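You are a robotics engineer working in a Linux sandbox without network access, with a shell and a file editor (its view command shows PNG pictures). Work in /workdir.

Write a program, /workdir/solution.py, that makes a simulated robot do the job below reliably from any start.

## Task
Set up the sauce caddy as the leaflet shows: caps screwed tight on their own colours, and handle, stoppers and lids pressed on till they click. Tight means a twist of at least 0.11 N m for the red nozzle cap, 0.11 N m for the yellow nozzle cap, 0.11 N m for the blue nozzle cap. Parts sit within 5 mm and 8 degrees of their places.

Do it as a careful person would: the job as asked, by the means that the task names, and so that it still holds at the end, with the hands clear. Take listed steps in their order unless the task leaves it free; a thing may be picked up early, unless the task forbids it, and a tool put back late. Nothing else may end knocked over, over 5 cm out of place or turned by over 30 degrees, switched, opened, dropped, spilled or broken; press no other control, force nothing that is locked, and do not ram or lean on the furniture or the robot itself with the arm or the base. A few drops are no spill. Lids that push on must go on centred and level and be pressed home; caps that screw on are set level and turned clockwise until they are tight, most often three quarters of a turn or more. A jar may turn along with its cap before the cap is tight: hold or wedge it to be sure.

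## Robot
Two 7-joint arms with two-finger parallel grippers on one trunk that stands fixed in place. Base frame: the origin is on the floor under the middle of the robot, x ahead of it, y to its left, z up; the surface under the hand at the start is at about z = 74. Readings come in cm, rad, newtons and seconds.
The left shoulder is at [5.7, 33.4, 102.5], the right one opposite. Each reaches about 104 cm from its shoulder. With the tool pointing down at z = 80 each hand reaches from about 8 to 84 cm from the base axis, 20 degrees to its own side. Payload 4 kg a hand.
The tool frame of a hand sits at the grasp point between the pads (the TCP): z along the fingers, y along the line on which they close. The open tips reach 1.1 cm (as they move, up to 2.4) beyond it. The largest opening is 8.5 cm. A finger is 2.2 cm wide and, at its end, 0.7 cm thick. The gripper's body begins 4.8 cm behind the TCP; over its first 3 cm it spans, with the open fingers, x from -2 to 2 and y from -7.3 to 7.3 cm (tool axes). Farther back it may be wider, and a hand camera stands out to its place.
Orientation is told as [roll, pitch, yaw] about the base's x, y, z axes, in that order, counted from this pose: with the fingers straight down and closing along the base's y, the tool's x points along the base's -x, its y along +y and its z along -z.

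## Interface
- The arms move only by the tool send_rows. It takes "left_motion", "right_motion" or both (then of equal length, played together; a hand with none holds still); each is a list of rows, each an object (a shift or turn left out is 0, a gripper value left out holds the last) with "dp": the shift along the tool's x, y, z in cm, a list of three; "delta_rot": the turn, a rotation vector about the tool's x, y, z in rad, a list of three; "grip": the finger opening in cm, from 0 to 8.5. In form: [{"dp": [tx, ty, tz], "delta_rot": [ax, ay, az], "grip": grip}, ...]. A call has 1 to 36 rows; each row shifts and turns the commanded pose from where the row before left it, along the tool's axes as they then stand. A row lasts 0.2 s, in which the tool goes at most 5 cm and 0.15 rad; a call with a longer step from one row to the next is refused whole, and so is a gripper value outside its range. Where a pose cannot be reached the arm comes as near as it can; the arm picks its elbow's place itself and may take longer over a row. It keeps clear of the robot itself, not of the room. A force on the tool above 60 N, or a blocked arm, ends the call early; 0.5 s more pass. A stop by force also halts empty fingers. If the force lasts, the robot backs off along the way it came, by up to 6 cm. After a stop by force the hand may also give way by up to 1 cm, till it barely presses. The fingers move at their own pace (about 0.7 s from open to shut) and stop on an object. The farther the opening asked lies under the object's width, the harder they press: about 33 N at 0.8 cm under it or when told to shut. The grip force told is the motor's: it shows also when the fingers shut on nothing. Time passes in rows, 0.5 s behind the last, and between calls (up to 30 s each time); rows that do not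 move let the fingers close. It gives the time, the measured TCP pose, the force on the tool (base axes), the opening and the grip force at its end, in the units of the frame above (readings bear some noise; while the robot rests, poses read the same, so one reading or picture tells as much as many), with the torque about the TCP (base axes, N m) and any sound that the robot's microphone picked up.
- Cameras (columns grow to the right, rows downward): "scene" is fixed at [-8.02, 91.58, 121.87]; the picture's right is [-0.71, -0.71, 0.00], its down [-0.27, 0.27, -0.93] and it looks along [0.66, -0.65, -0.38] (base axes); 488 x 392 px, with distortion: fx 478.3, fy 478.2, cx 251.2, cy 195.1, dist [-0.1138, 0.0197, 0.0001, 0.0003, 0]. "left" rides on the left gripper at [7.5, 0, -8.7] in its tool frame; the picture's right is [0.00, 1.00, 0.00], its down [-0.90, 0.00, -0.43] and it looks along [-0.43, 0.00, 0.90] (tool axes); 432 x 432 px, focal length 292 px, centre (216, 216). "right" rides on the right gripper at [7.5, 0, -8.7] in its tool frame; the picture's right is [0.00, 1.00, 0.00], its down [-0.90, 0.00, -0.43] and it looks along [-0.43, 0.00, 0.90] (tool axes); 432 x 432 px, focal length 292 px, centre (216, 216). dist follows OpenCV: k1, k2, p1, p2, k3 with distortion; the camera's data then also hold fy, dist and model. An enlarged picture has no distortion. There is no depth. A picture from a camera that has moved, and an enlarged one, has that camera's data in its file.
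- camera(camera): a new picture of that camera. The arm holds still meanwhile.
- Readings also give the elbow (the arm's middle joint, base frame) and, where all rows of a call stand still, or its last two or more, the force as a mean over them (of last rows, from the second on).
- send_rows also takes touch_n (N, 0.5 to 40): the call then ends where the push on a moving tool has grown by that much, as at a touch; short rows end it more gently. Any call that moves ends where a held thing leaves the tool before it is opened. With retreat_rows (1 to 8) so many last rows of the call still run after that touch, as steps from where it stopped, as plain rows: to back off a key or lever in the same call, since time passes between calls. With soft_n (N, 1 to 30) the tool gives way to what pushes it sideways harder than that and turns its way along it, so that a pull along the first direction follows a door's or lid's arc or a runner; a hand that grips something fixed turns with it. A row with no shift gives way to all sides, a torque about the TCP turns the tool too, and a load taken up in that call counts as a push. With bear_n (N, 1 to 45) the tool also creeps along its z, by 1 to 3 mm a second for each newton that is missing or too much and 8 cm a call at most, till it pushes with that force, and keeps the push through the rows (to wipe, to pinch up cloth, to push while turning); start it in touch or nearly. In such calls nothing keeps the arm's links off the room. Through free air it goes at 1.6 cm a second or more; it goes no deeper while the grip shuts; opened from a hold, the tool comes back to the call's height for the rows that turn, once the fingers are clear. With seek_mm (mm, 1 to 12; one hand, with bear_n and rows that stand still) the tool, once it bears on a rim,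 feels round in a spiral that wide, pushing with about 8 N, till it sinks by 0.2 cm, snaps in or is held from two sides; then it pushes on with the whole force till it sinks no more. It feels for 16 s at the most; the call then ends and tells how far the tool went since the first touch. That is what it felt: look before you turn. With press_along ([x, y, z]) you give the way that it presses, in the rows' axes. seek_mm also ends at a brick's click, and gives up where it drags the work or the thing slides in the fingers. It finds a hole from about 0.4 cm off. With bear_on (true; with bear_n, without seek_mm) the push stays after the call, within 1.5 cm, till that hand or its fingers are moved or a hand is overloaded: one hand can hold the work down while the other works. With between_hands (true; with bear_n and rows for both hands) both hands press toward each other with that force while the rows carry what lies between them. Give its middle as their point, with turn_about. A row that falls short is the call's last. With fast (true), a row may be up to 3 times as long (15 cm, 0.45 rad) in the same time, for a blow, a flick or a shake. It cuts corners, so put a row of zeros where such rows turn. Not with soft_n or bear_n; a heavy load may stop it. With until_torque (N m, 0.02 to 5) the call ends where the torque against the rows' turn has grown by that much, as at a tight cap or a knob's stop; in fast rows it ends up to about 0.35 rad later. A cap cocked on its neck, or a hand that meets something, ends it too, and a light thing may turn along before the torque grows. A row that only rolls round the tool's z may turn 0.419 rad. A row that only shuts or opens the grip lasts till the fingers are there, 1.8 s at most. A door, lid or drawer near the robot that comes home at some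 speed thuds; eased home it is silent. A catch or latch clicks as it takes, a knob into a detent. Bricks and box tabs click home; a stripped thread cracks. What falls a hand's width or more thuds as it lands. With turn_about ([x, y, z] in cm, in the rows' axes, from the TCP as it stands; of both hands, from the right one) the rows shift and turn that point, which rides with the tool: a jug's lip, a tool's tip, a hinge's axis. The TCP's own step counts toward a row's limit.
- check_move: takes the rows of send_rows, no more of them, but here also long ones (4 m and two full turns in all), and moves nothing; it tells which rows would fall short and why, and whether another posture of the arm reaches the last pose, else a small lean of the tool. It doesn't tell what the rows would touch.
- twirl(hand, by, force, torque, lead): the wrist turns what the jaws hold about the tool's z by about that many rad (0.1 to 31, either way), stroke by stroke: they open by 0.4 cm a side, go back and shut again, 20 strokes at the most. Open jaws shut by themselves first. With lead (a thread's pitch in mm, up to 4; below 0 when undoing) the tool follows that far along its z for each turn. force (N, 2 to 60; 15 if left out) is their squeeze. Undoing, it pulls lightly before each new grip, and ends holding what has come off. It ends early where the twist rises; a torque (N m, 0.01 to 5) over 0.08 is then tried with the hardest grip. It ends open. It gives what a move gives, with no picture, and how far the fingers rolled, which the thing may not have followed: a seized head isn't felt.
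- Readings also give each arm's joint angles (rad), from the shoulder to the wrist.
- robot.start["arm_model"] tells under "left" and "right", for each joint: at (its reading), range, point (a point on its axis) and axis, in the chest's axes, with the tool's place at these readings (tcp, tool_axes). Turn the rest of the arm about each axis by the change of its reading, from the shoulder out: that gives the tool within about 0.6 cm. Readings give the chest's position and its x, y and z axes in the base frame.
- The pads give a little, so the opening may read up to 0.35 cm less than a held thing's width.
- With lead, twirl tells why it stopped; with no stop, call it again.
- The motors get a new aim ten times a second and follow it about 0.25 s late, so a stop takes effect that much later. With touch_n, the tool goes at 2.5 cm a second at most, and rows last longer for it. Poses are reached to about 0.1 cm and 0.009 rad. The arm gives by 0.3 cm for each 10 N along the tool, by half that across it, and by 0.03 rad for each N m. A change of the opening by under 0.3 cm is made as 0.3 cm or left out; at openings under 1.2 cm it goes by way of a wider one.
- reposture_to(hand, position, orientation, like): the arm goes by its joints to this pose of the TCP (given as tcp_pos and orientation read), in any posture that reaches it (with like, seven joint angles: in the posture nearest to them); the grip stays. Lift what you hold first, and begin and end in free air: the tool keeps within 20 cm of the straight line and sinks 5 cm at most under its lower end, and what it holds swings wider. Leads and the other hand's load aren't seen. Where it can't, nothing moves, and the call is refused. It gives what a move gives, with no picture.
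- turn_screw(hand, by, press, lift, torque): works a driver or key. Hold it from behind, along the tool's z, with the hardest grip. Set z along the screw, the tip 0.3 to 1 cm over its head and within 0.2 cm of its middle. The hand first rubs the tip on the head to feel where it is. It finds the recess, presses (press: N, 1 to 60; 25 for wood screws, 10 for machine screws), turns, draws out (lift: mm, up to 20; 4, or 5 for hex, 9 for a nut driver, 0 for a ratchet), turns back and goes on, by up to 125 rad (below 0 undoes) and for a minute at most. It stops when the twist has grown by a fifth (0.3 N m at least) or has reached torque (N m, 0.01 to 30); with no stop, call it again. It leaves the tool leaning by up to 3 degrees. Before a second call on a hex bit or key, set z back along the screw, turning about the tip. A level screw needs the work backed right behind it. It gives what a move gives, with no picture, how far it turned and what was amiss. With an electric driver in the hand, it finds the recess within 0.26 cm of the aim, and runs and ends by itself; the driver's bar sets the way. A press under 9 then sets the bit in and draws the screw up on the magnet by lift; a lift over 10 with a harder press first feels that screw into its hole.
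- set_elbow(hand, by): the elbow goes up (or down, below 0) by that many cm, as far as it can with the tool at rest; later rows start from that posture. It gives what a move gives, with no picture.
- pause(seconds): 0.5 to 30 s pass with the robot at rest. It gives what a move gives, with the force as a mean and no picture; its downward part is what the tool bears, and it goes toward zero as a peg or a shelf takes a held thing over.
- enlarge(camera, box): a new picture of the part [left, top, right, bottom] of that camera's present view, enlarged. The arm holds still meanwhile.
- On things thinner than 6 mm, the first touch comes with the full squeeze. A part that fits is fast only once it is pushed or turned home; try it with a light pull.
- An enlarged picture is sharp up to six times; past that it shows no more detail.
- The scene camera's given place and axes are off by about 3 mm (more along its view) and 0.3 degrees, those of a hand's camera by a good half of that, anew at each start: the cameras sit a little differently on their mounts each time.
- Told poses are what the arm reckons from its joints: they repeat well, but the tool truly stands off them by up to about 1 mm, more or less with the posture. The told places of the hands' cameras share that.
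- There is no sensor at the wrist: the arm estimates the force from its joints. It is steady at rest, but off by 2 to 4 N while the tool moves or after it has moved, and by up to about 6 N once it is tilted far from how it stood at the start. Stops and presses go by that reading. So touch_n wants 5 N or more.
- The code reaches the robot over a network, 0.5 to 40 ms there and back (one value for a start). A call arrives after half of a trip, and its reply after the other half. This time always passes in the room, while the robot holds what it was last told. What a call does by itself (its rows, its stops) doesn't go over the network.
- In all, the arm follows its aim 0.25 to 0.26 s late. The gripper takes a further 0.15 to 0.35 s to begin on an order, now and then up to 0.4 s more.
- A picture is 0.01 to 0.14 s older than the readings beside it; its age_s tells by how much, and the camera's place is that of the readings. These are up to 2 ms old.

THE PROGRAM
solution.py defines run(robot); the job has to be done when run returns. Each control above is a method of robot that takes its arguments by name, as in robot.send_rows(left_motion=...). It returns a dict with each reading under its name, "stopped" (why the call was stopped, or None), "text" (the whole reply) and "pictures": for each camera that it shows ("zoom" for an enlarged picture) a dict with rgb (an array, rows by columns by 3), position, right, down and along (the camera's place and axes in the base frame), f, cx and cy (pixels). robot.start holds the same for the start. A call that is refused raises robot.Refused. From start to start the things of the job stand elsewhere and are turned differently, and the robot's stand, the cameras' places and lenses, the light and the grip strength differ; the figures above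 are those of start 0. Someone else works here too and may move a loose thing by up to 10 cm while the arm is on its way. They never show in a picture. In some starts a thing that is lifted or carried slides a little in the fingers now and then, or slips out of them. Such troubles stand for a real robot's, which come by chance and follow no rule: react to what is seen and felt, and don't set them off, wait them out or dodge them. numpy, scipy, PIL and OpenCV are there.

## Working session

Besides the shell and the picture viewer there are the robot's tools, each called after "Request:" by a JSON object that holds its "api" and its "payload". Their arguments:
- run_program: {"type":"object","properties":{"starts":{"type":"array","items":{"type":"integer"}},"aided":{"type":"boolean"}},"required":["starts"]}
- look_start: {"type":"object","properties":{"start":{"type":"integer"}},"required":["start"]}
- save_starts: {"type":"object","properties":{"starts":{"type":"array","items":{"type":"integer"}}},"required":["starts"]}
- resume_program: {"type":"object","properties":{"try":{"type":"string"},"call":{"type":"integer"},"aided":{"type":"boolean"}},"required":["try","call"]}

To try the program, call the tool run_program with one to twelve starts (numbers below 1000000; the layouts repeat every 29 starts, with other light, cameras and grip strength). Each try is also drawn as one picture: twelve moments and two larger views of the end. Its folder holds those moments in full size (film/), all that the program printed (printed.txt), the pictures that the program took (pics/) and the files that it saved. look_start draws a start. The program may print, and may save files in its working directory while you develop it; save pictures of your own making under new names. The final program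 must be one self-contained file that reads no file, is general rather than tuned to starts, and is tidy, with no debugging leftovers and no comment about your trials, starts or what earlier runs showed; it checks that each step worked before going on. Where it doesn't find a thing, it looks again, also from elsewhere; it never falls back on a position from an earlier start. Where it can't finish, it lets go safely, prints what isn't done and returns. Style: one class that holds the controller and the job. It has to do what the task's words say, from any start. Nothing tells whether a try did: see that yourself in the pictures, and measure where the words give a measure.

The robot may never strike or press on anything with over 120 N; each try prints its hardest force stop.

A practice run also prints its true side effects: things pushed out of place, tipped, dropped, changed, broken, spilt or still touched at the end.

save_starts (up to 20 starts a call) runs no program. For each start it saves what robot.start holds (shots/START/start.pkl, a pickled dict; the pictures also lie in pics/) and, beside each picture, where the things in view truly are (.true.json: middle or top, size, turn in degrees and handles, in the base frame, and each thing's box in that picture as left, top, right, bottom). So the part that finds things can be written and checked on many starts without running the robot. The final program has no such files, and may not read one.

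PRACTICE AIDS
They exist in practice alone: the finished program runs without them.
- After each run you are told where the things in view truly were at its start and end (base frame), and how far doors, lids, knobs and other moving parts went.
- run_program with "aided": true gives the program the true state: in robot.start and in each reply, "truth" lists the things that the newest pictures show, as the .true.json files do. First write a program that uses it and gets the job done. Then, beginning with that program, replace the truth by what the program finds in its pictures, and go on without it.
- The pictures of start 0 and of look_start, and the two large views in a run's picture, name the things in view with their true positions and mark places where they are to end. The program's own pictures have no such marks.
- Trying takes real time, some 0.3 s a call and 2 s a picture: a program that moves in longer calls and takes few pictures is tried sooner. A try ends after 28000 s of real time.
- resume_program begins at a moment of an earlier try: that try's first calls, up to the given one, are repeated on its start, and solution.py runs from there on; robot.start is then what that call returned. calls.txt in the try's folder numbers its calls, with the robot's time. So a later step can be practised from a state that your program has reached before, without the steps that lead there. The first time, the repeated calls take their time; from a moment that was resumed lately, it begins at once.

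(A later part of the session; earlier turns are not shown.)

View /tmp/scenes0.png

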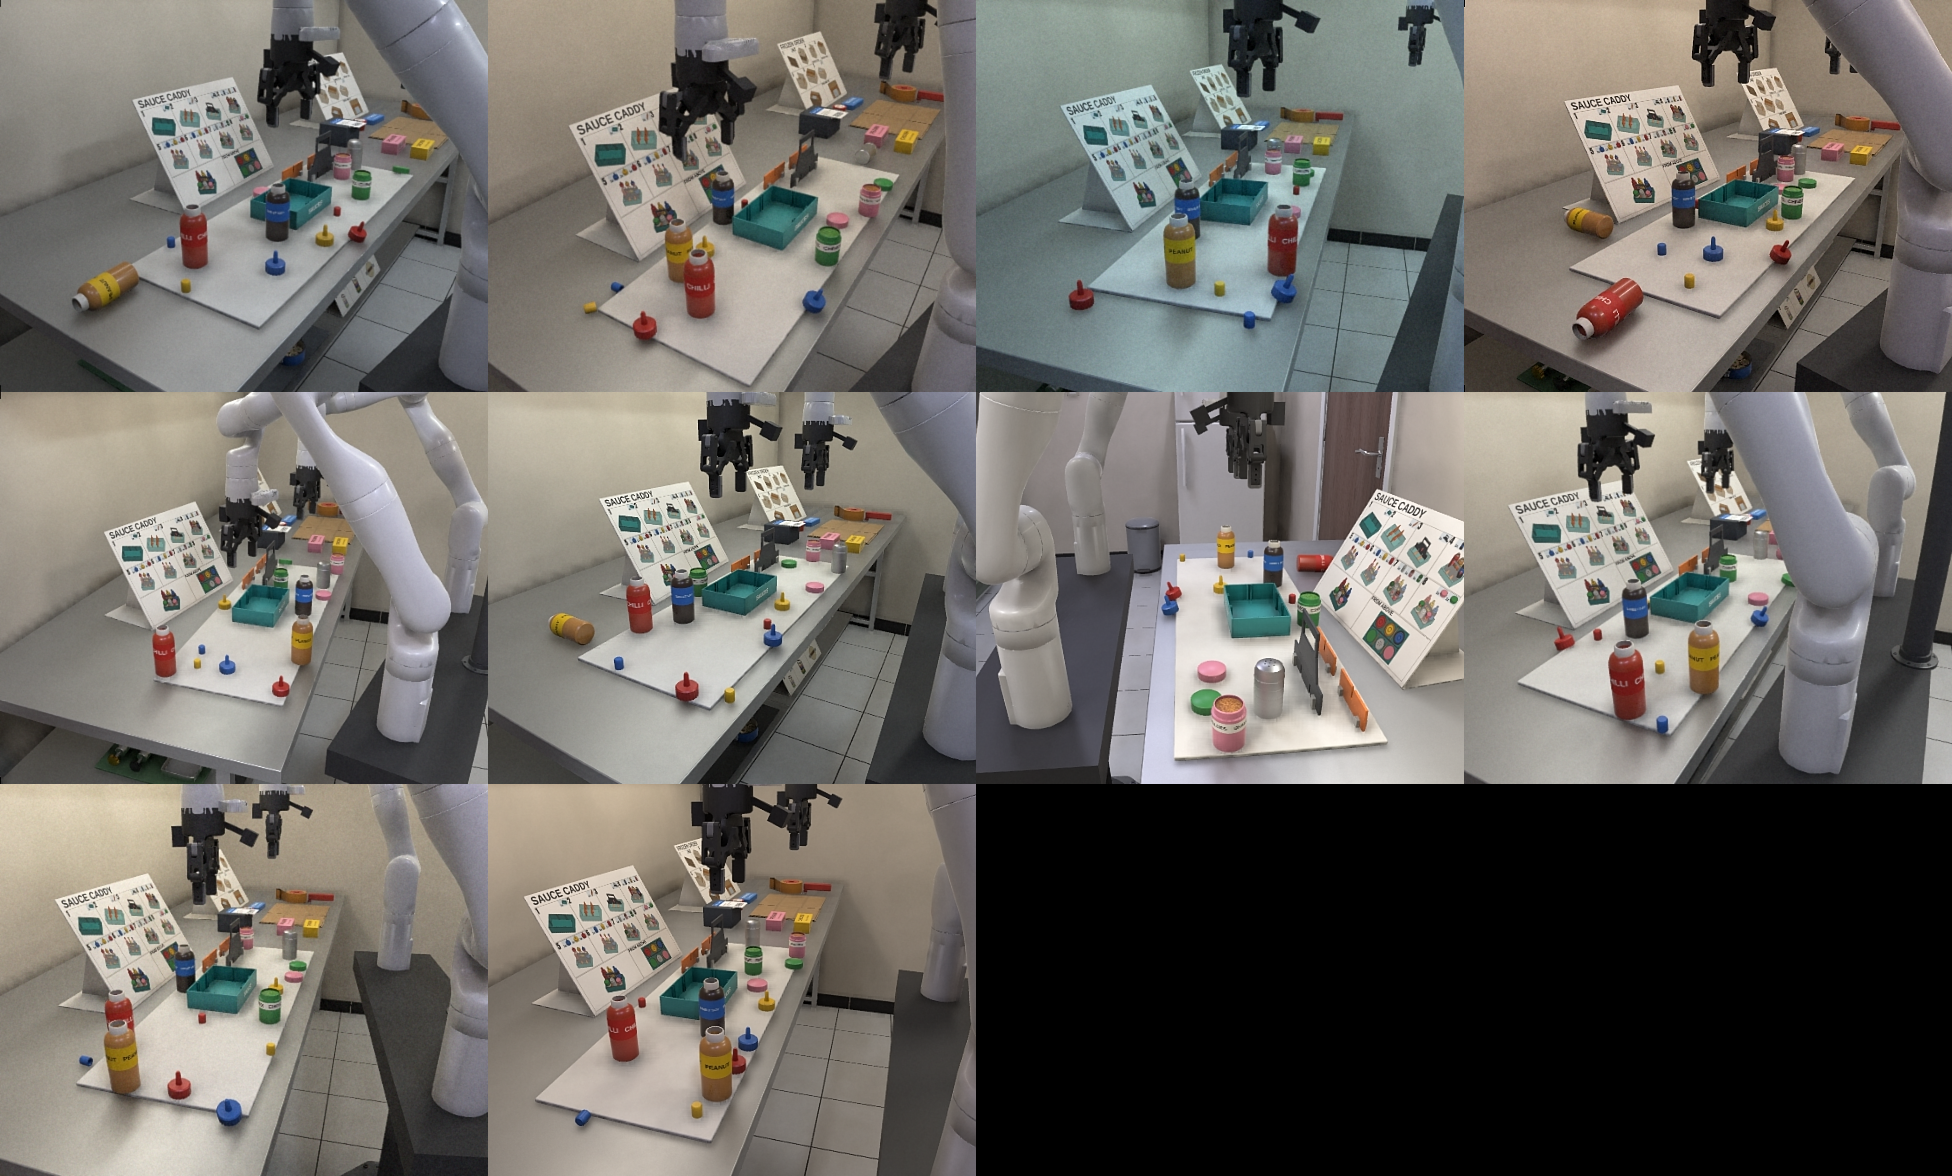

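View /tmp/scenes1.png

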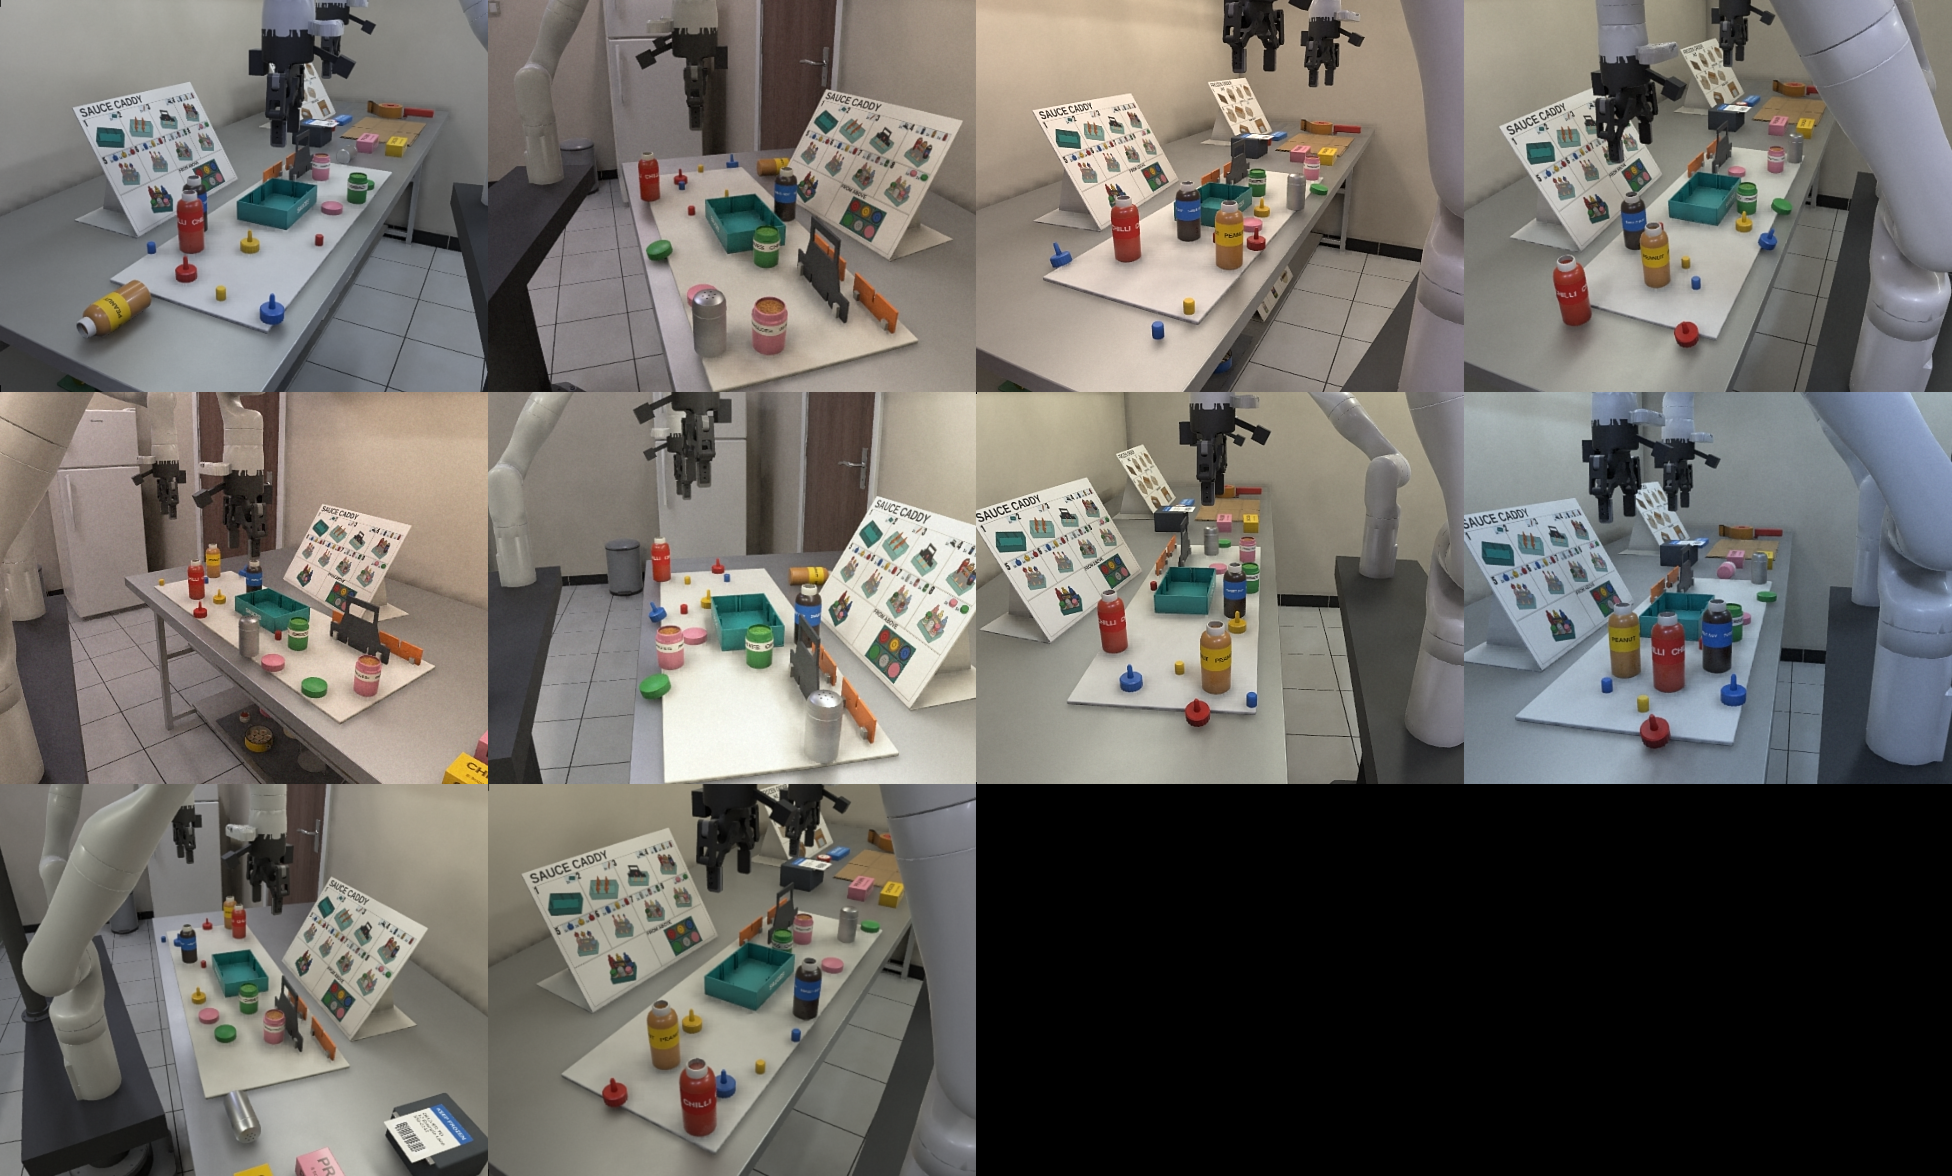

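```bash
cd /workdir; cat > /tmp/m.py <<'EOF'
import json, glob, pickle
import numpy as np
for s in range(20):
    d=pickle.load(open(f'shots/{s}/start.pkl','rb'))
    seen={}
    for c in ('scene','left','right'):
        t=json.load(open(f'shots/{s}/pics/000_{c}.true.json'))
        for th in t['things']:
            seen[(th['name'],tuple(th['centre']))]=th
    h=[v for k,v in seen.items() if 'handle' in k[0]]
    print('start',s,len(seen), 'handle',h[0]['centre'] if h else None, h[0]['yaw'] if h else None)
    if not h: continue
    a=np.radians(h[0]['yaw']+90); R=np.array([[np.cos(a),np.sin(a)],[-np.sin(a),np.cos(a)]])
    out=[]
    for k,v in sorted(seen.items()):
        p=R@(np.array(v['centre'][:2])-h[0]['centre'][:2])
        n=''.join(w[:3] for w in k[0].split())
        out.append(f"{n}({p[0]:.1f},{p[1]:.1f},{v['centre'][2]-h[0]['foot_top_z'][0]:.1f})"+(f" T{v['tilt']}" if v['tilt'] else ''))
    print('   ',' '.join(out))
EOF
python3 /tmp/m.py
```

```text
start 0 16 handle [69.6, -14.7, 81.0] -78.0
    blacarhan(0.0,0.0,6.2) blunozcap(-15.5,52.7,2.1) blutipsto(7.3,56.3,1.0) chisaubot(-1.2,58.8,5.9) grejarlid(-18.5,-16.2,0.6) T15 gretopjar(-15.6,9.5,3.4) peasaubot(4.4,76.5,1.7) T90 pintopjar(-5.5,-1.5,3.4) rednozcap(-23.6,31.1,1.8) T18 redtipsto(-15.0,23.2,1.0) shooradiv(5.6,7.4,2.0) shooradiv(5.4,-7.6,2.0) stepepsha(-5.2,-11.5,4.4) swesoysaubot(-8.8,40.7,5.9) yelnozcap(-18.5,37.5,2.1) yeltipsto(-5.8,67.1,1.0)
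start 1 16 handle [65.3, -8.9, 81.0] -76.0
    blacarhan(0.0,0.0,6.2) blunozcap(-23.8,47.4,1.8) T19 blutipsto(9.3,62.3,0.0) T90 chisaubot(-7.4,58.9,5.9) grejarlid(-20.5,-5.1,0.8) gretopjar(-20.2,33.8,3.4) peasaubot(1.4,53.0,5.9) pintopjar(-21.4,10.6,3.4) rednozcap(-2.7,68.1,2.1) redtipsto(4.9,23.8,1.0) shooradiv(5.5,7.5,2.0) shooradiv(5.6,-7.5,2.0) stepepsha(-10.3,-22.8,1.4) T91 swesoysaubot(6.0,31.5,5.9) yelnozcap(1.8,44.6,2.1) yeltipsto(9.3,69.1,0.0) T90
start 2 16 handle [70.7, -32.0, 81.0] -77.0
    blacarhan(0.0,0.0,6.2) blunozcap(-23.6,61.6,1.8) T21 blutipsto(-19.5,70.1,0.2) chisaubot(-21.3,53.8,5.9) grejarlid(-17.5,-5.9,0.8) gretopjar(-17.4,3.3,3.4) peasaubot(-5.9,62.4,5.9) pintopjar(-7.8,-5.6,3.4) rednozcap(7.1,72.1,1.3) redtipsto(-17.4,11.9,1.0) shooradiv(5.5,7.4,2.0) shooradiv(5.4,-7.5,2.0) stepepsha(-6.6,-12.6,4.4) swesoysaubot(-0.4,44.6,5.9) yelnozcap(-19.3,37.7,2.1) yeltipsto(-13.2,64.1,1.0)
start 3 16 handle [69.6, -14.7, 81.0] -75.0
    blacarhan(0.0,0.0,6.2) blunozcap(-11.7,51.8,2.1) blutipsto(-2.5,55.3,1.0) chisaubot(-8.4,77.8,1.6) T91 grejarlid(-12.6,-0.2,0.8) gretopjar(-16.9,24.2,3.4) peasaubot(18.6,53.2,1.6) T91 pintopjar(-5.1,-2.6,3.4) rednozcap(-23.2,45.9,1.9) T23 redtipsto(4.7,29.9,1.0) shooradiv(5.6,7.4,2.0) shooradiv(5.5,-7.6,2.0) stepepsha(-5.8,-11.4,4.4) swesoysaubot(1.7,40.8,5.9) yelnozcap(-16.2,32.7,2.1) yeltipsto(-13.5,63.2,1.0)
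start 4 16 handle [66.4, -22.8, 81.0] -77.0
    blacarhan(0.0,0.0,6.2) blunozcap(-6.2,59.6,2.1) blutipsto(2.6,54.1,1.0) chisaubot(7.2,64.9,5.9) grejarlid(-1.5,-16.0,0.7) T17 gretopjar(-6.0,8.7,3.4) peasaubot(-21.9,50.0,5.9) pintopjar(-21.3,-12.4,3.4) rednozcap(-20.6,64.3,2.1) redtipsto(-15.1,16.6,1.0) shooradiv(5.5,7.4,2.0) shooradiv(5.4,-7.6,2.0) stepepsha(-18.9,2.0,4.4) swesoysaubot(-16.9,24.2,5.9) yelnozcap(6.7,27.1,2.1) yeltipsto(1.0,60.4,1.0)
start 5 16 handle [62.7, -25.0, 81.0] -91.0
    blacarhan(0.0,0.0,6.2) blunozcap(-22.3,44.1,2.1) blutipsto(-1.7,67.0,1.0) chisaubot(5.5,52.8,5.9) grejarlid(-5.3,-5.3,0.8) gretopjar(6.4,29.3,3.4) peasaubot(17.8,62.5,1.5) T92 pintopjar(-9.9,-15.3,3.4) rednozcap(-17.4,67.2,2.1) redtipsto(-18.5,38.7,1.0) shooradiv(5.5,-7.5,2.0) shooradiv(5.6,7.5,2.0) stepepsha(-21.1,-7.7,4.4) swesoysaubot(0.1,44.3,5.9) yelnozcap(-16.9,27.0,2.1) yeltipsto(-23.7,64.2,0.2)
start 6 16 handle [49.8, -32.0, 81.0] -92.0
    blacarhan(0.0,0.0,6.2) blunozcap(-23.9,32.3,1.7) T16 blutipsto(0.4,67.9,1.0) chisaubot(18.3,55.9,1.5) T92 grejarlid(-17.3,-4.2,0.8) gretopjar(6.2,22.2,3.4) peasaubot(-7.8,60.6,5.9) pintopjar(-14.7,-12.9,3.4) rednozcap(-23.2,40.5,1.8) T22 redtipsto(5.4,33.6,1.0) shooradiv(5.5,-7.6,2.0) shooradiv(5.5,7.4,2.0) stepepsha(-7.8,-6.5,4.4) swesoysaubot(2.9,45.0,5.9) yelnozcap(-10.9,42.3,2.1) yeltipsto(-20.3,66.7,1.0)
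start 7 16 handle [51.8, -26.8, 81.0] -86.0
    blacarhan(0.0,0.0,6.2) blunozcap(-23.3,28.8,1.9) T24 blutipsto(-20.8,68.2,1.0) chisaubot(-14.1,66.5,5.9) grejarlid(-23.3,2.3,0.6) T15 gretopjar(-6.9,7.8,3.4) peasaubot(-21.7,56.0,5.9) pintopjar(-15.9,-19.9,1.6) T89 rednozcap(10.0,54.7,1.8) T18 redtipsto(5.1,49.9,1.0) shooradiv(5.5,7.4,2.0) shooradiv(5.5,-7.5,2.0) stepepsha(-9.0,-15.1,4.4) swesoysaubot(-1.1,44.7,5.9) yelnozcap(5.0,33.2,2.1) yeltipsto(-12.7,55.0,1.0)
start 8 16 handle [54.1, -29.2, 81.0] -97.0
    blacarhan(0.0,0.0,6.2) blunozcap(-19.5,69.7,1.8) T19 blutipsto(10.9,61.9,0.0) T90 chisaubot(6.5,55.6,5.9) grejarlid(-19.7,2.4,0.8) gretopjar(-18.7,36.5,3.4) peasaubot(-0.4,66.7,5.9) pintopjar(0.2,-13.5,3.4) rednozcap(-9.9,66.0,2.1) redtipsto(-4.7,41.2,1.0) shooradiv(5.5,-7.6,2.0) shooradiv(5.5,7.4,2.0) stepepsha(-15.7,-6.7,4.4) swesoysaubot(5.6,25.4,5.9) yelnozcap(-17.0,21.4,2.1) yeltipsto(-21.9,50.1,1.0)
start 9 16 handle [66.3, -35.0, 81.0] -86.0
    blacarhan(0.0,0.0,6.2) blunozcap(-20.5,42.8,2.1) blutipsto(-1.5,70.0,0.0) T90 chisaubot(0.7,52.3,5.9) grejarlid(-22.0,-0.8,0.8) gretopjar(-12.3,6.7,3.4) peasaubot(-19.4,58.3,5.9) pintopjar(-21.5,-8.9,3.4) rednozcap(-20.2,50.5,2.1) redtipsto(7.2,33.1,1.0) shooradiv(5.5,7.4,2.0) shooradiv(5.5,-7.5,2.0) stepepsha(-6.9,-13.0,4.4) swesoysaubot(-12.5,40.5,5.9) yelnozcap(-20.3,26.1,2.1) yeltipsto(-18.1,64.0,1.0)
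start 10 16 handle [58.4, -38.1, 81.0] -101.0
    blacarhan(0.0,0.0,6.2) blunozcap(-21.7,65.2,2.1) blutipsto(8.1,57.0,1.0) chisaubot(2.0,52.0,5.9) grejarlid(-18.6,1.6,0.8) gretopjar(-19.5,12.1,3.4) peasaubot(-0.9,77.3,1.7) T89 pintopjar(-5.8,0.3,3.4) rednozcap(-3.3,61.6,2.1) redtipsto(-19.5,38.7,1.0) shooradiv(5.5,-7.5,2.0) shooradiv(5.5,7.6,2.0) stepepsha(-6.5,-22.7,1.4) T91 swesoysaubot(6.1,44.5,5.9) yelnozcap(-8.2,47.0,2.1) yeltipsto(-12.1,64.4,1.0)
start 11 16 handle [72.2, -29.3, 81.0] -76.0
    blacarhan(0.0,0.0,6.2) blunozcap(5.8,70.3,1.7) T15 blutipsto(-13.0,55.0,1.0) chisaubot(-21.9,50.8,5.9) grejarlid(-23.7,22.1,0.6) T13 gretopjar(-5.0,12.3,3.4) peasaubot(17.0,60.6,1.6) T91 pintopjar(-12.8,-9.4,3.4) rednozcap(-12.3,59.8,2.1) redtipsto(-13.8,38.0,1.0) shooradiv(5.5,7.5,2.0) shooradiv(5.6,-7.5,2.0) stepepsha(-20.7,-7.5,4.4) swesoysaubot(6.2,29.8,5.9) yelnozcap(-4.5,40.7,2.1) yeltipsto(-4.8,67.5,1.0)
start 12 16 handle [74.9, -25.5, 81.0] -78.0
    blacarhan(0.0,0.0,6.2) blunozcap(9.3,62.7,1.8) T18 blutipsto(-19.0,72.7,0.2) chisaubot(-1.1,55.5,5.9) grejarlid(-24.1,-1.0,0.5) T11 gretopjar(-9.5,9.5,3.4) peasaubot(-19.6,50.1,5.9) pintopjar(-19.0,-12.5,3.4) rednozcap(-21.3,41.0,2.1) redtipsto(-13.2,42.1,1.0) shooradiv(5.5,7.5,2.0) shooradiv(5.6,-7.4,2.0) stepepsha(-22.1,15.5,4.4) swesoysaubot(-7.0,42.5,5.9) yelnozcap(-16.1,23.7,2.1) yeltipsto(-20.6,66.6,1.0)
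start 13 16 handle [55.4, -36.2, 81.0] -89.0
    blacarhan(0.0,0.0,6.2) blunozcap(-24.0,38.9,1.8) T18 blutipsto(-15.0,57.6,1.0) chisaubot(1.4,71.4,5.1) grejarlid(-23.1,22.4,0.7) T17 gretopjar(-15.3,26.4,3.4) peasaubot(-7.5,58.2,5.9) pintopjar(-16.2,-0.5,3.4) rednozcap(-18.4,70.0,1.7) T15 redtipsto(0.1,42.0,1.0) shooradiv(5.4,7.5,2.0) shooradiv(5.6,-7.5,2.0) stepepsha(-20.1,-9.6,4.4) swesoysaubot(2.3,48.6,5.9) yelnozcap(-17.1,34.4,2.1) yeltipsto(-10.7,52.3,1.0)
start 14 16 handle [77.5, -25.1, 81.0] -81.0
    blacarhan(0.0,0.0,6.2) blunozcap(9.7,60.5,1.8) T21 blutipsto(-6.1,61.1,1.0) chisaubot(-15.0,51.1,5.9) grejarlid(-19.8,-5.9,0.8) gretopjar(-10.5,9.3,3.4) peasaubot(-0.3,66.0,5.9) pintopjar(-11.6,-11.8,3.4) rednozcap(-20.8,38.1,2.1) redtipsto(-11.8,14.9,1.0) shooradiv(5.5,7.5,2.0) shooradiv(5.4,-7.5,2.0) stepepsha(-21.6,13.4,4.4) swesoysaubot(-0.7,40.4,5.9) yelnozcap(-11.3,43.6,2.1) yeltipsto(-19.6,67.9,1.0)
start 15 16 handle [60.0, -44.0, 81.0] -97.0
    blacarhan(0.0,0.0,6.2) blunozcap(-23.6,35.9,1.8) T22 blutipsto(-4.5,58.2,1.0) chisaubot(-22.1,62.9,5.9) grejarlid(-23.6,6.1,0.6) T14 gretopjar(-5.1,11.9,3.4) peasaubot(18.1,53.9,1.5) T91 pintopjar(-20.8,14.1,3.4) rednozcap(-6.0,66.9,2.1) redtipsto(-17.2,37.6,1.0) shooradiv(5.6,-7.5,2.0) shooradiv(5.4,7.5,2.0) stepepsha(-1.9,-13.4,4.4) swesoysaubot(5.7,18.1,5.9) yelnozcap(-11.3,40.8,2.1) yeltipsto(-15.3,58.0,1.0)
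start 16 16 handle [61.7, -32.3, 81.0] -85.0
    blacarhan(0.0,0.0,6.2) blunozcap(-1.0,63.2,2.1) blutipsto(-21.6,66.7,1.0) chisaubot(5.5,51.2,5.9) grejarlid(-10.3,-15.4,0.8) gretopjar(-19.8,21.1,3.4) peasaubot(-15.4,62.3,5.9) pintopjar(-18.6,-1.5,3.4) rednozcap(-13.3,70.4,1.7) T14 redtipsto(4.5,22.2,1.0) shooradiv(5.5,7.5,2.0) shooradiv(5.5,-7.5,2.0) stepepsha(-7.2,-6.9,4.4) swesoysaubot(-16.9,34.8,5.9) yelnozcap(-17.9,41.9,2.1) yeltipsto(-8.5,58.6,1.0)
start 17 16 handle [54.5, -28.3, 81.0] -86.0
    blacarhan(0.0,0.0,6.2) blunozcap(-21.1,57.6,2.1) blutipsto(-1.6,58.5,1.0) chisaubot(-10.6,55.0,5.9) grejarlid(-22.2,4.0,0.8) gretopjar(-17.1,32.8,3.4) peasaubot(-2.2,51.7,5.9) pintopjar(-8.1,-20.1,1.6) T89 rednozcap(-12.7,69.6,1.8) T20 redtipsto(-12.8,38.8,1.0) shooradiv(5.5,7.4,2.0) shooradiv(5.5,-7.5,2.0) stepepsha(-18.8,-13.2,4.4) swesoysaubot(-16.8,46.9,5.9) yelnozcap(1.6,40.9,2.1) yeltipsto(-8.9,62.9,1.0)
start 18 16 handle [49.1, -35.1, 81.0] -100.0
    blacarhan(0.0,0.0,6.2) blunozcap(-18.8,55.2,2.1) blutipsto(-23.8,60.9,0.2) chisaubot(2.9,55.7,5.9) grejarlid(-14.6,1.7,0.8) gretopjar(-6.4,10.4,3.4) peasaubot(2.1,65.2,5.9) pintopjar(-4.2,-2.3,3.4) rednozcap(-6.7,66.8,2.1) redtipsto(-13.4,36.4,1.0) shooradiv(5.5,-7.5,2.0) shooradiv(5.6,7.5,2.0) stepepsha(-17.2,-22.9,1.5) T90 swesoysaubot(-17.0,42.1,5.9) yelnozcap(-18.0,18.1,2.1) yeltipsto(-13.4,61.3,1.0)
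start 19 16 handle [53.7, -34.2, 81.0] -93.0
    blacarhan(0.0,0.0,6.2) blunozcap(-17.4,57.4,2.1) blutipsto(-21.8,39.6,1.0) chisaubot(-18.3,65.3,5.9) grejarlid(-19.2,-14.0,0.8) gretopjar(-6.0,13.2,3.4) peasaubot(-5.4,56.6,5.9) pintopjar(-6.5,2.4,3.4) rednozcap(-4.0,67.8,2.1) redtipsto(-18.6,22.1,1.0) shooradiv(5.6,-7.4,2.0) shooradiv(5.5,7.6,2.0) stepepsha(-15.8,-4.5,4.4) swesoysaubot(-20.0,31.2,5.9) yelnozcap(-3.5,46.4,2.1) yeltipsto(-20.3,50.4,1.0)
```

```bash
mkdir -p /workdir/dev; cd /workdir; cat > dev/lib0.py <<'EOF'
import numpy as np, pickle, time
from scipy.spatial.transform import Rotation as Rot
R0=np.diag([-1.,1,-1])
def rpy(r=0,p=0,y=0): return Rot.from_euler('xyz',[r,p,y]).as_matrix()@R0
class B:
    def __init__(s,robot):
        s.r=robot; s.st=dict(robot.start); s.pics=[]
    def upd(s,r):
        s.st.update(r); return r
    def pose(s,h):
        return np.array(s.st[h+'_tcp_pos']), rpy(*s.st[h+'_orientation'])
    def rows(s,p0,Ra,p1,Rb,step=4.5,rot=0.14,grip=None):
        rv=Rot.from_matrix(Ra.T@Rb).as_rotvec()
        n=max(1,int(np.ceil(max(np.linalg.norm(p1-p0)/step,np.linalg.norm(rv)/rot))))
        out=[];R=Ra
        for i in range(n):
            row={'dp':(R.T@(p1-p0)/n).tolist(),'delta_rot':(rv/n).tolist()}
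            if grip is not None: row['grip']=grip
            out.append(row); R=R@Rot.from_rotvec(rv/n).as_matrix()
        return out
    def go(s,h,p,R=None,step=4.5,grip=None,**k):
        p0,Ra=s.pose(h)
        if R is None: R=Ra
        rows=s.rows(p0,Ra,np.array(p,float),R,step,grip=grip)
        for i in range(0,len(rows),36):
            r=s.upd(s.r.send_rows(**{h+'_motion':rows[i:i+36]},**k))
        p1,R1=s.pose(h)
        print('go',h,np.round(p,2),'err',np.round(p1-p,2),np.round(Rot.from_matrix(R1@R.T).as_rotvec(),3),r['stopped'],'t',r['time_s'],'q',r[h+'_joint angles'],'F',r[h+'_force'], list(r.get('pictures',{})))
        return r
    def look(s,h,target,dist,az,el,zoom=None):
        # camera looks at target from azimuth az (direction of view), el = angle below the horizon
        az,el=np.radians([az,el])
        pitch=-(np.pi/2-el-np.arctan2(.4323,.9018))
        R=rpy(0,pitch,az)
        along=R@np.array([-.4323,0,.9018])
        c=np.array(target)-along*dist
        s.go(h,c-R@np.array([7.5,0,-8.7]),R)
        r=s.r.camera(camera=h)
        if zoom:
            for z in zoom: s.r.enlarge(camera=h,box=z)
EOF
cat > solution.py <<'EOF'
import sys; sys.path.insert(0,'/workdir/dev')
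from lib0 import *
import os
def run(robot):
    print(os.getcwd())
    b=B(robot)
    t=time.time()
    r=b.go('left',[48,25,106]); print(r['text']); print(time.time()-t)
    b.go('right',[43,-30,108])
    b.look('left',[84,14,88],32,12,35,zoom=[[80,110,216,246],[216,110,352,246],[80,216,216,352],[216,216,352,352],[148,148,284,284]])
    print(time.time()-t)
    b.look('left',[59,8,75],26,12,90,zoom=[[96,96,336,336]])
    b.look('left',[59,8,75],26,12,55,zoom=[[96,96,336,336]])
    b.go('left',[48,35,106],rpy())
    b.look('right',[71,-14,79],32,12,40,zoom=[[96,96,336,336]])
    b.look('right',[71,-14,79],30,12,90,zoom=[[96,96,336,336]])
    print(time.time()-t)
EOF
```

```text
(no output)
```

Request:
{"api": "run_program", "payload": {"starts": [0]}}

```text
start 0: the program ran to its end; ended at 17 s after 22 calls; force stops 0; side effects: none; picture: runs/003_start0/film.png
truly, at the start (base frame, cm): short orange divider middle [73.5, -6.3, 76.8], turned -78.0 degrees; short orange divider middle [76.5, -21.0, 76.8], turned -78.0 degrees; chilli sauce bottle middle [56.2, 42.6, 80.7], turned 176.0 degrees; peanut sauce bottle middle [58.0, 61.0, 76.5], turned 12.0 degrees; sweet soy sauce bottle middle [52.5, 23.3, 80.7], turned -32.0 degrees; green topping jar middle [52.4, -8.6, 78.2], turned -112.0 degrees; pink topping jar middle [64.5, -17.3, 78.2], turned -157.0 degrees; steel pepper shaker middle [66.9, -27.0, 79.2], turned 90.0 degrees; black carrying handle middle [69.6, -14.7, 81.0], turned -78.0 degrees; red nozzle cap middle [40.1, 10.8, 76.6], turned -121.0 degrees; red tip stopper middle [50.1, 4.9, 75.8], turned -8.0 degrees; yellow nozzle cap middle [43.7, 18.1, 76.9], turned 10.0 degrees; yellow tip stopper middle [50.0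, 49.7, 75.8], turned 8.0 degrees; blue nozzle cap middle [43.5, 33.6, 76.9], turned 74.0 degrees; blue tip stopper middle [65.0, 41.9, 75.8], turned -81.0 degrees; green jar lid middle [54.9, -34.4, 75.4], turned -40.0 degrees
truly, at the end (base frame, cm): short orange divider middle [73.5, -6.3, 76.8], turned -78.0 degrees; short orange divider middle [76.5, -21.0, 76.8], turned -78.0 degrees; chilli sauce bottle middle [56.2, 42.6, 80.7], turned 176.0 degrees; peanut sauce bottle middle [58.0, 61.0, 76.5], turned 12.0 degrees; sweet soy sauce bottle middle [52.5, 23.3, 80.7], turned -32.0 degrees; green topping jar middle [52.4, -8.6, 78.2], turned -112.0 degrees; pink topping jar middle [64.5, -17.3, 78.2], turned -157.0 degrees; steel pepper shaker middle [66.9, -27.0, 79.2], turned 90.0 degrees; black carrying handle middle [69.6, -14.7, 81.0], turned -78.0 degrees; red nozzle cap middle [40.1, 10.8, 76.6], turned -121.0 degrees; red tip stopper middle [50.1, 4.9, 75.8], turned -8.0 degrees; yellow nozzle cap middle [43.7, 18.1, 76.9], turned 10.0 degrees; yellow tip stopper middle [50.0, 49.7, 75.8], turned 8.0 degrees; blue nozzle cap middle [43.5, 33.6, 76.9], turned 74.0 degrees; blue tip stopper middle [65.0, 41.9, 75.8], turned -81.0 degrees; green jar lid middle [54.9, -34.4, 75.4], turned -40.0 degrees
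/workdir/runs/003_start0
go left [ 48  25 106] err [-0.02  0.   -0.01] [ 0.    -0.002  0.   ] None t 1.2 q [-0.585, 0.644, -1.408, 1.449, 0.635, 1.573, 2.358] F [0.6, -1.4, -0.5] []
time_s: 1.2
left_tcp_pos: [47.98, 25.0, 105.99]
left_orientation: [0.0, -0.002, 0.002]
left_force: [0.6, -1.4, -0.5]
left_torque: [0.18, 0.0, -0.02]
left_gripper_width: 8.53
left_finger_force: 0.1
left_joint angles: [-0.585, 0.644, -1.408, 1.449, 0.635, 1.573, 2.358]
left_elbow: [26.09, 47.6, 136.5]
right_tcp_pos: [43.67, -14.36, 104.85]
right_orientation: [-0.002, 0.0, 0.0]
right_force: [-0.7, -0.6, 0.1]
right_torque: [0.08, 0.0, -0.07]
right_gripper_width: 8.53
right_finger_force: 0.1
right_joint angles: [-0.021, 0.349, -0.677, 1.508, 0.222, 1.363, 2.471]
right_elbow: [20.02, -34.0, 142.19]
left joints allow a turn about the tool's z of: [1.047, -5.934]
chest position: [0.0, -0.02, 102.48]
chest axes: [[1.0, 0.0, 0.0], [0.0, 1.0, 0.0], [0.0, 0.0, 1.0]]
1.2196102142333984
go right [ 43 -30 108] err [ 0.05  0.06 -0.04] [0. 0. 0.] None t 3.3 q [-0.421, 0.194, -0.614, 1.573, 0.113, 1.412, 2.941] F [0.0, -1.5, -1.6] []
go left [ 68.93  10.8  102.46] err [-0.04 -0.11 -0.09] [-0.002  0.009  0.004] None t 5.0 q [0.03, 0.803, -1.0, 1.182, 1.131, 1.283, 1.908] F [1.9, 0.3, -0.1] []
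6.303892135620117
go left [61.94  8.62 89.91] err [0.45 0.25 0.56] [ 0.01  -0.05  -0.005] None t 7.3 q [0.276, 1.326, -0.883, 0.113, 0.627, 2.07, 2.494] F [2.0, 0.5, 2.3] []
go left [53.04  6.73 88.94] err [-0.12 -0.07  0.02] [ 0.003 -0.007  0.006] None t 9.3 q [0.106, 0.766, -0.829, 1.538, 0.796, 1.07, 1.768] F [1.9, 0.6, 0.6] []
go left [ 48  35 106] err [ 0.22  0.2  -0.13] [-0.012  0.002 -0.003] None t 11.6 q [-0.799, 0.527, -1.211, 1.464, 0.48, 1.484, 2.74] F [1.6, -1.6, 1.1] []
go right [ 57.22 -16.93  94.74] err [ 0.04 -0.21 -0.02] [-0.003 -0.001 -0.003] None t 14.1 q [-0.051, 0.438, -0.525, 1.81, 0.545, 0.585, 2.559] F [0.6, 1.0, -2.1] []
go right [ 73.94 -13.38  97.91] err [-6.04 -1.31 -1.01] [ 0.069 -0.305  0.   ] None t 17.4 q [0.241, 1.152, -0.463, 0.199, 0.412, 1.943, 3.014] F [-1.6, -1.1, 1.2] []
22.40716052055359
```

```bash
cd /workdir; ls runs/003_start0/pics | grep png; cat > dev/sheet.py <<'EOF'
import sys
from PIL import Image
def sheet(files,out,cols=3,scale=1.0):
    ims=[Image.open(f).convert('RGB') for f in files]
    w=int(max(i.width for i in ims)*scale);h=int(max(i.height for i in ims)*scale)
    W=Image.new('RGB',(w*cols,h*((len(ims)+cols-1)//cols)))
    for k,i in enumerate(ims): W.paste(i.resize((int(i.width*scale),int(i.height*scale)),Image.LANCZOS),((k%cols)*w,(k//cols)*h))
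    W.save(out)
if __name__=='__main__':
    sheet(sys.argv[4:],sys.argv[1],int(sys.argv[2]),float(sys.argv[3]))
EOF
python3 - <<'EOF'
import sys,glob; sys.path.insert(0,'dev')
from PIL import Image
f=sorted(glob.glob('runs/003_start0/pics/*.png'))[3:]
ims=[Image.open(x).rotate(180) for x in f]
W=Image.new('RGB',(432*4,432*2))
for k,i in enumerate([0,4,3,5,None,2,1]):
    if i is not None: W.paste(ims[i],((k%4)*432,(k//4)*432))
W.save('/tmp/a.png')
W=Image.new('RGB',(432*4,432*2))
for k in range(8): W.paste(ims[6+k],((k%4)*432,(k//4)*432))
W.save('/tmp/b.png')
EOF
```

```text
000_left.png
000_right.png
000_scene.png
005_left.png
006_zoom.png
007_zoom.png
008_zoom.png
009_zoom.png
010_zoom.png
012_left.png
013_zoom.png
015_left.png
016_zoom.png
020_right.png
021_zoom.png
024_right.png
025_zoom.png
```

View /tmp/a.png

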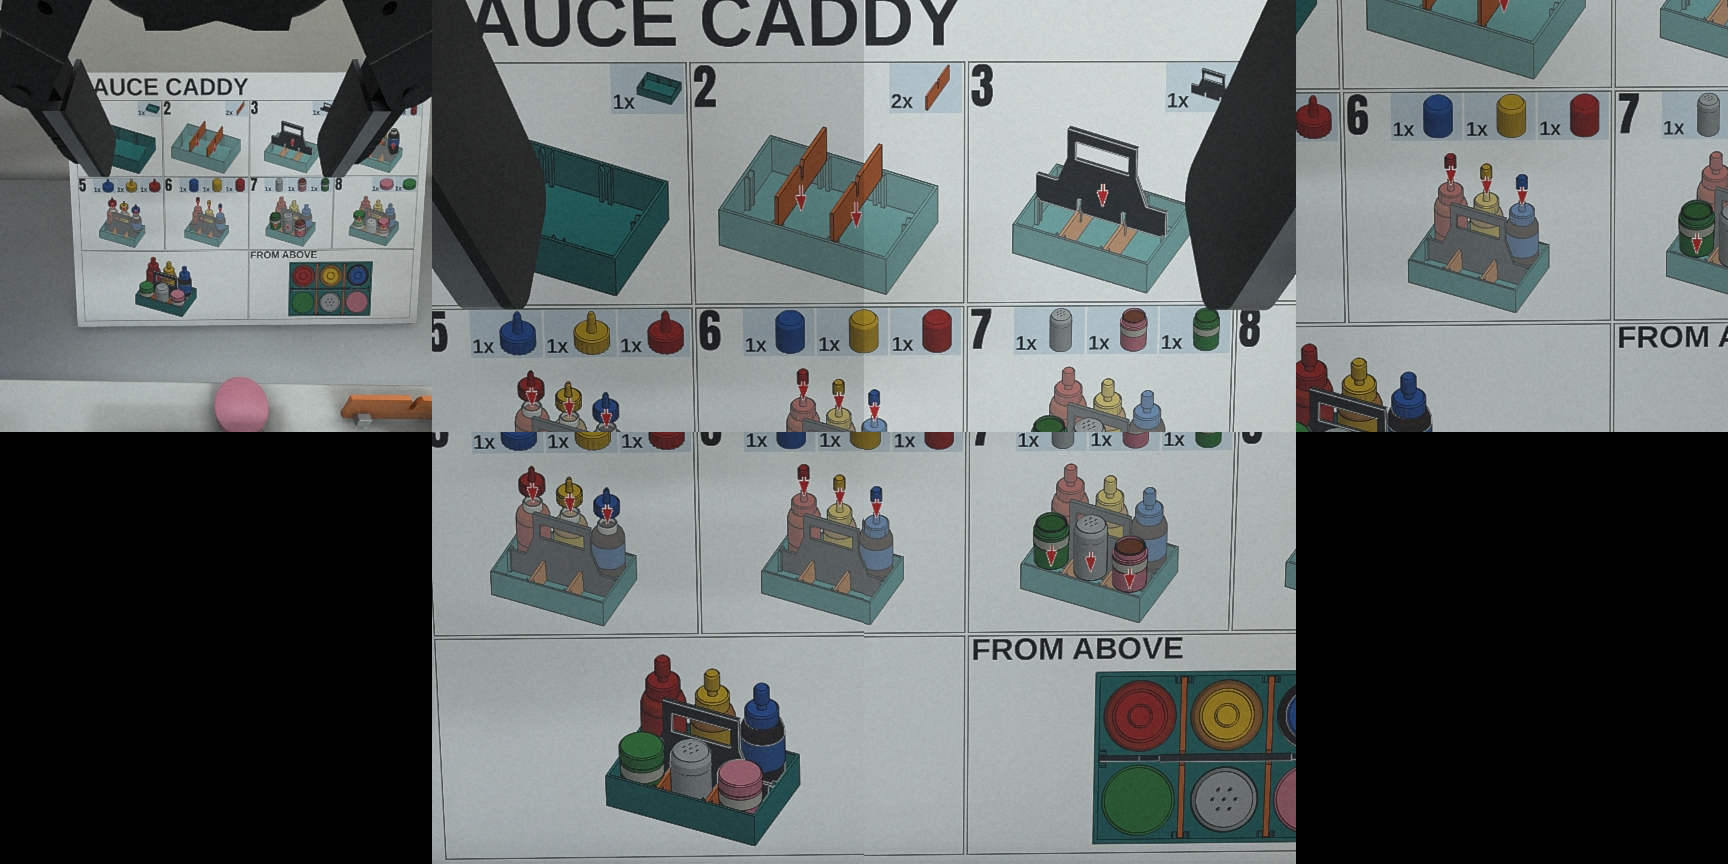

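View /tmp/b.png

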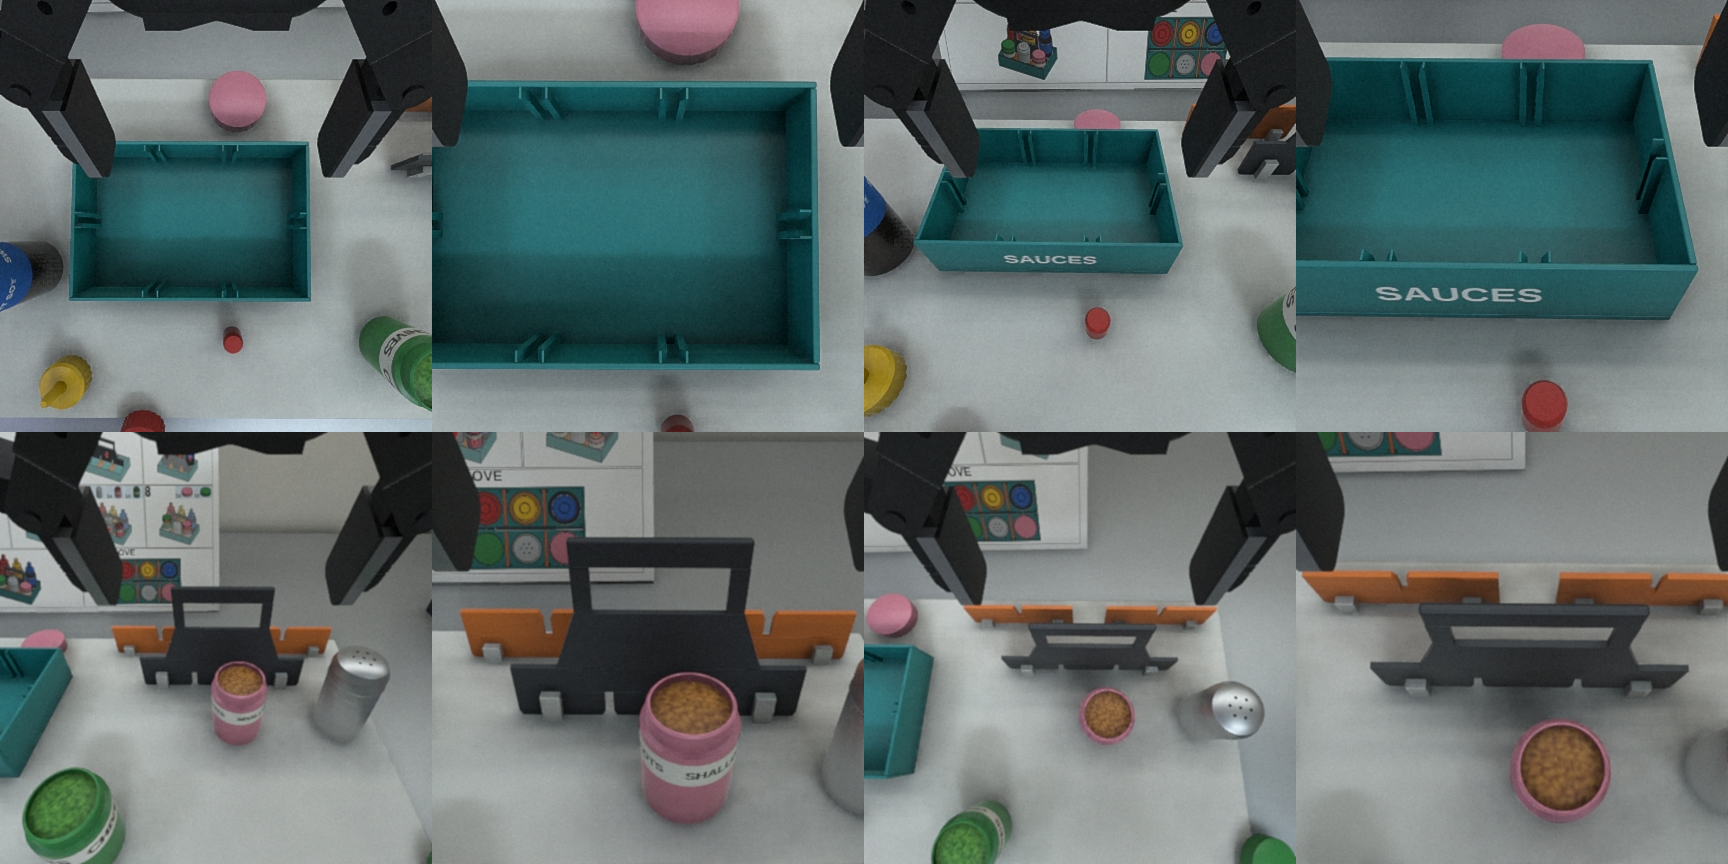

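```bash
cd /workdir; cat > solution.py <<'EOF'
import sys; sys.path.insert(0,'/workdir/dev')
from lib0 import *
def run(robot):
    b=B(robot)
    def z(h,pts):
        r=robot.camera(camera=h); c=r['pictures'][h]
        for p,size in pts:
            d=np.array(p)-c['position']; zz=d@c['along']
            u=c['cx']+c['f']*(d@c['right'])/zz; v=c['cy']+c['f']*(d@c['down'])/zz; w=max(36,c['f']*size/2/zz)
            try: robot.enlarge(camera=h,box=[int(u-w),int(v-w),int(u-w)+int(2*w),int(v-w)+int(2*w)])
            except robot.Refused as e: print(e)
    b.go('right',[43,-30,108])
    b.look('left',[56.2,42.6,82],30,20,20)
    z('left',[([56.2,42.6,80.7],14),([56.2,42.6,85],7),([65,41.9,75.8],4)])
    b.look('left',[43.5,33.6,77],22,-5,30)
    z('left',[([43.5,33.6,76.9],6),([52.5,23.3,80.7],14)])
    b.go('left',[48,35,106],rpy())
    b.look('left',[58,61,76.5],24,12,65)
    z('left',[([58,61,76.5],15)])
    b.go('left',[48,45,106],rpy())
    b.look('right',[52.4,-8.6,79],26,0,22)
    z('right',[([52.4,-8.6,78.2],9),([64.5,-17.3,78.2],9),([50.1,4.9,75.8],4),([69.6,-14.7,81],20),([75,-6.3,76.8],13)])
    b.go('right',[43,-30,108],rpy())
    b.look('right',[60,-31,78],28,0,25)
    z('right',[([66.9,-27,79.2],11),([54.9,-34.4,75.4],7),([69.6,-14.7,81],20),([76.5,-21,76.8],13)])
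    b.go('right',[43,-30,108],rpy())
    b.look('right',[72,-14,78],30,60,45)
    z('right',[([69.6,-14.7,81],20),([76.5,-21,76.8],13),([71,-21,76],6),([77.4,-25,76],6)])
    b.go('right',[43,-30,108],rpy())
EOF
```

```text
(no output)
```

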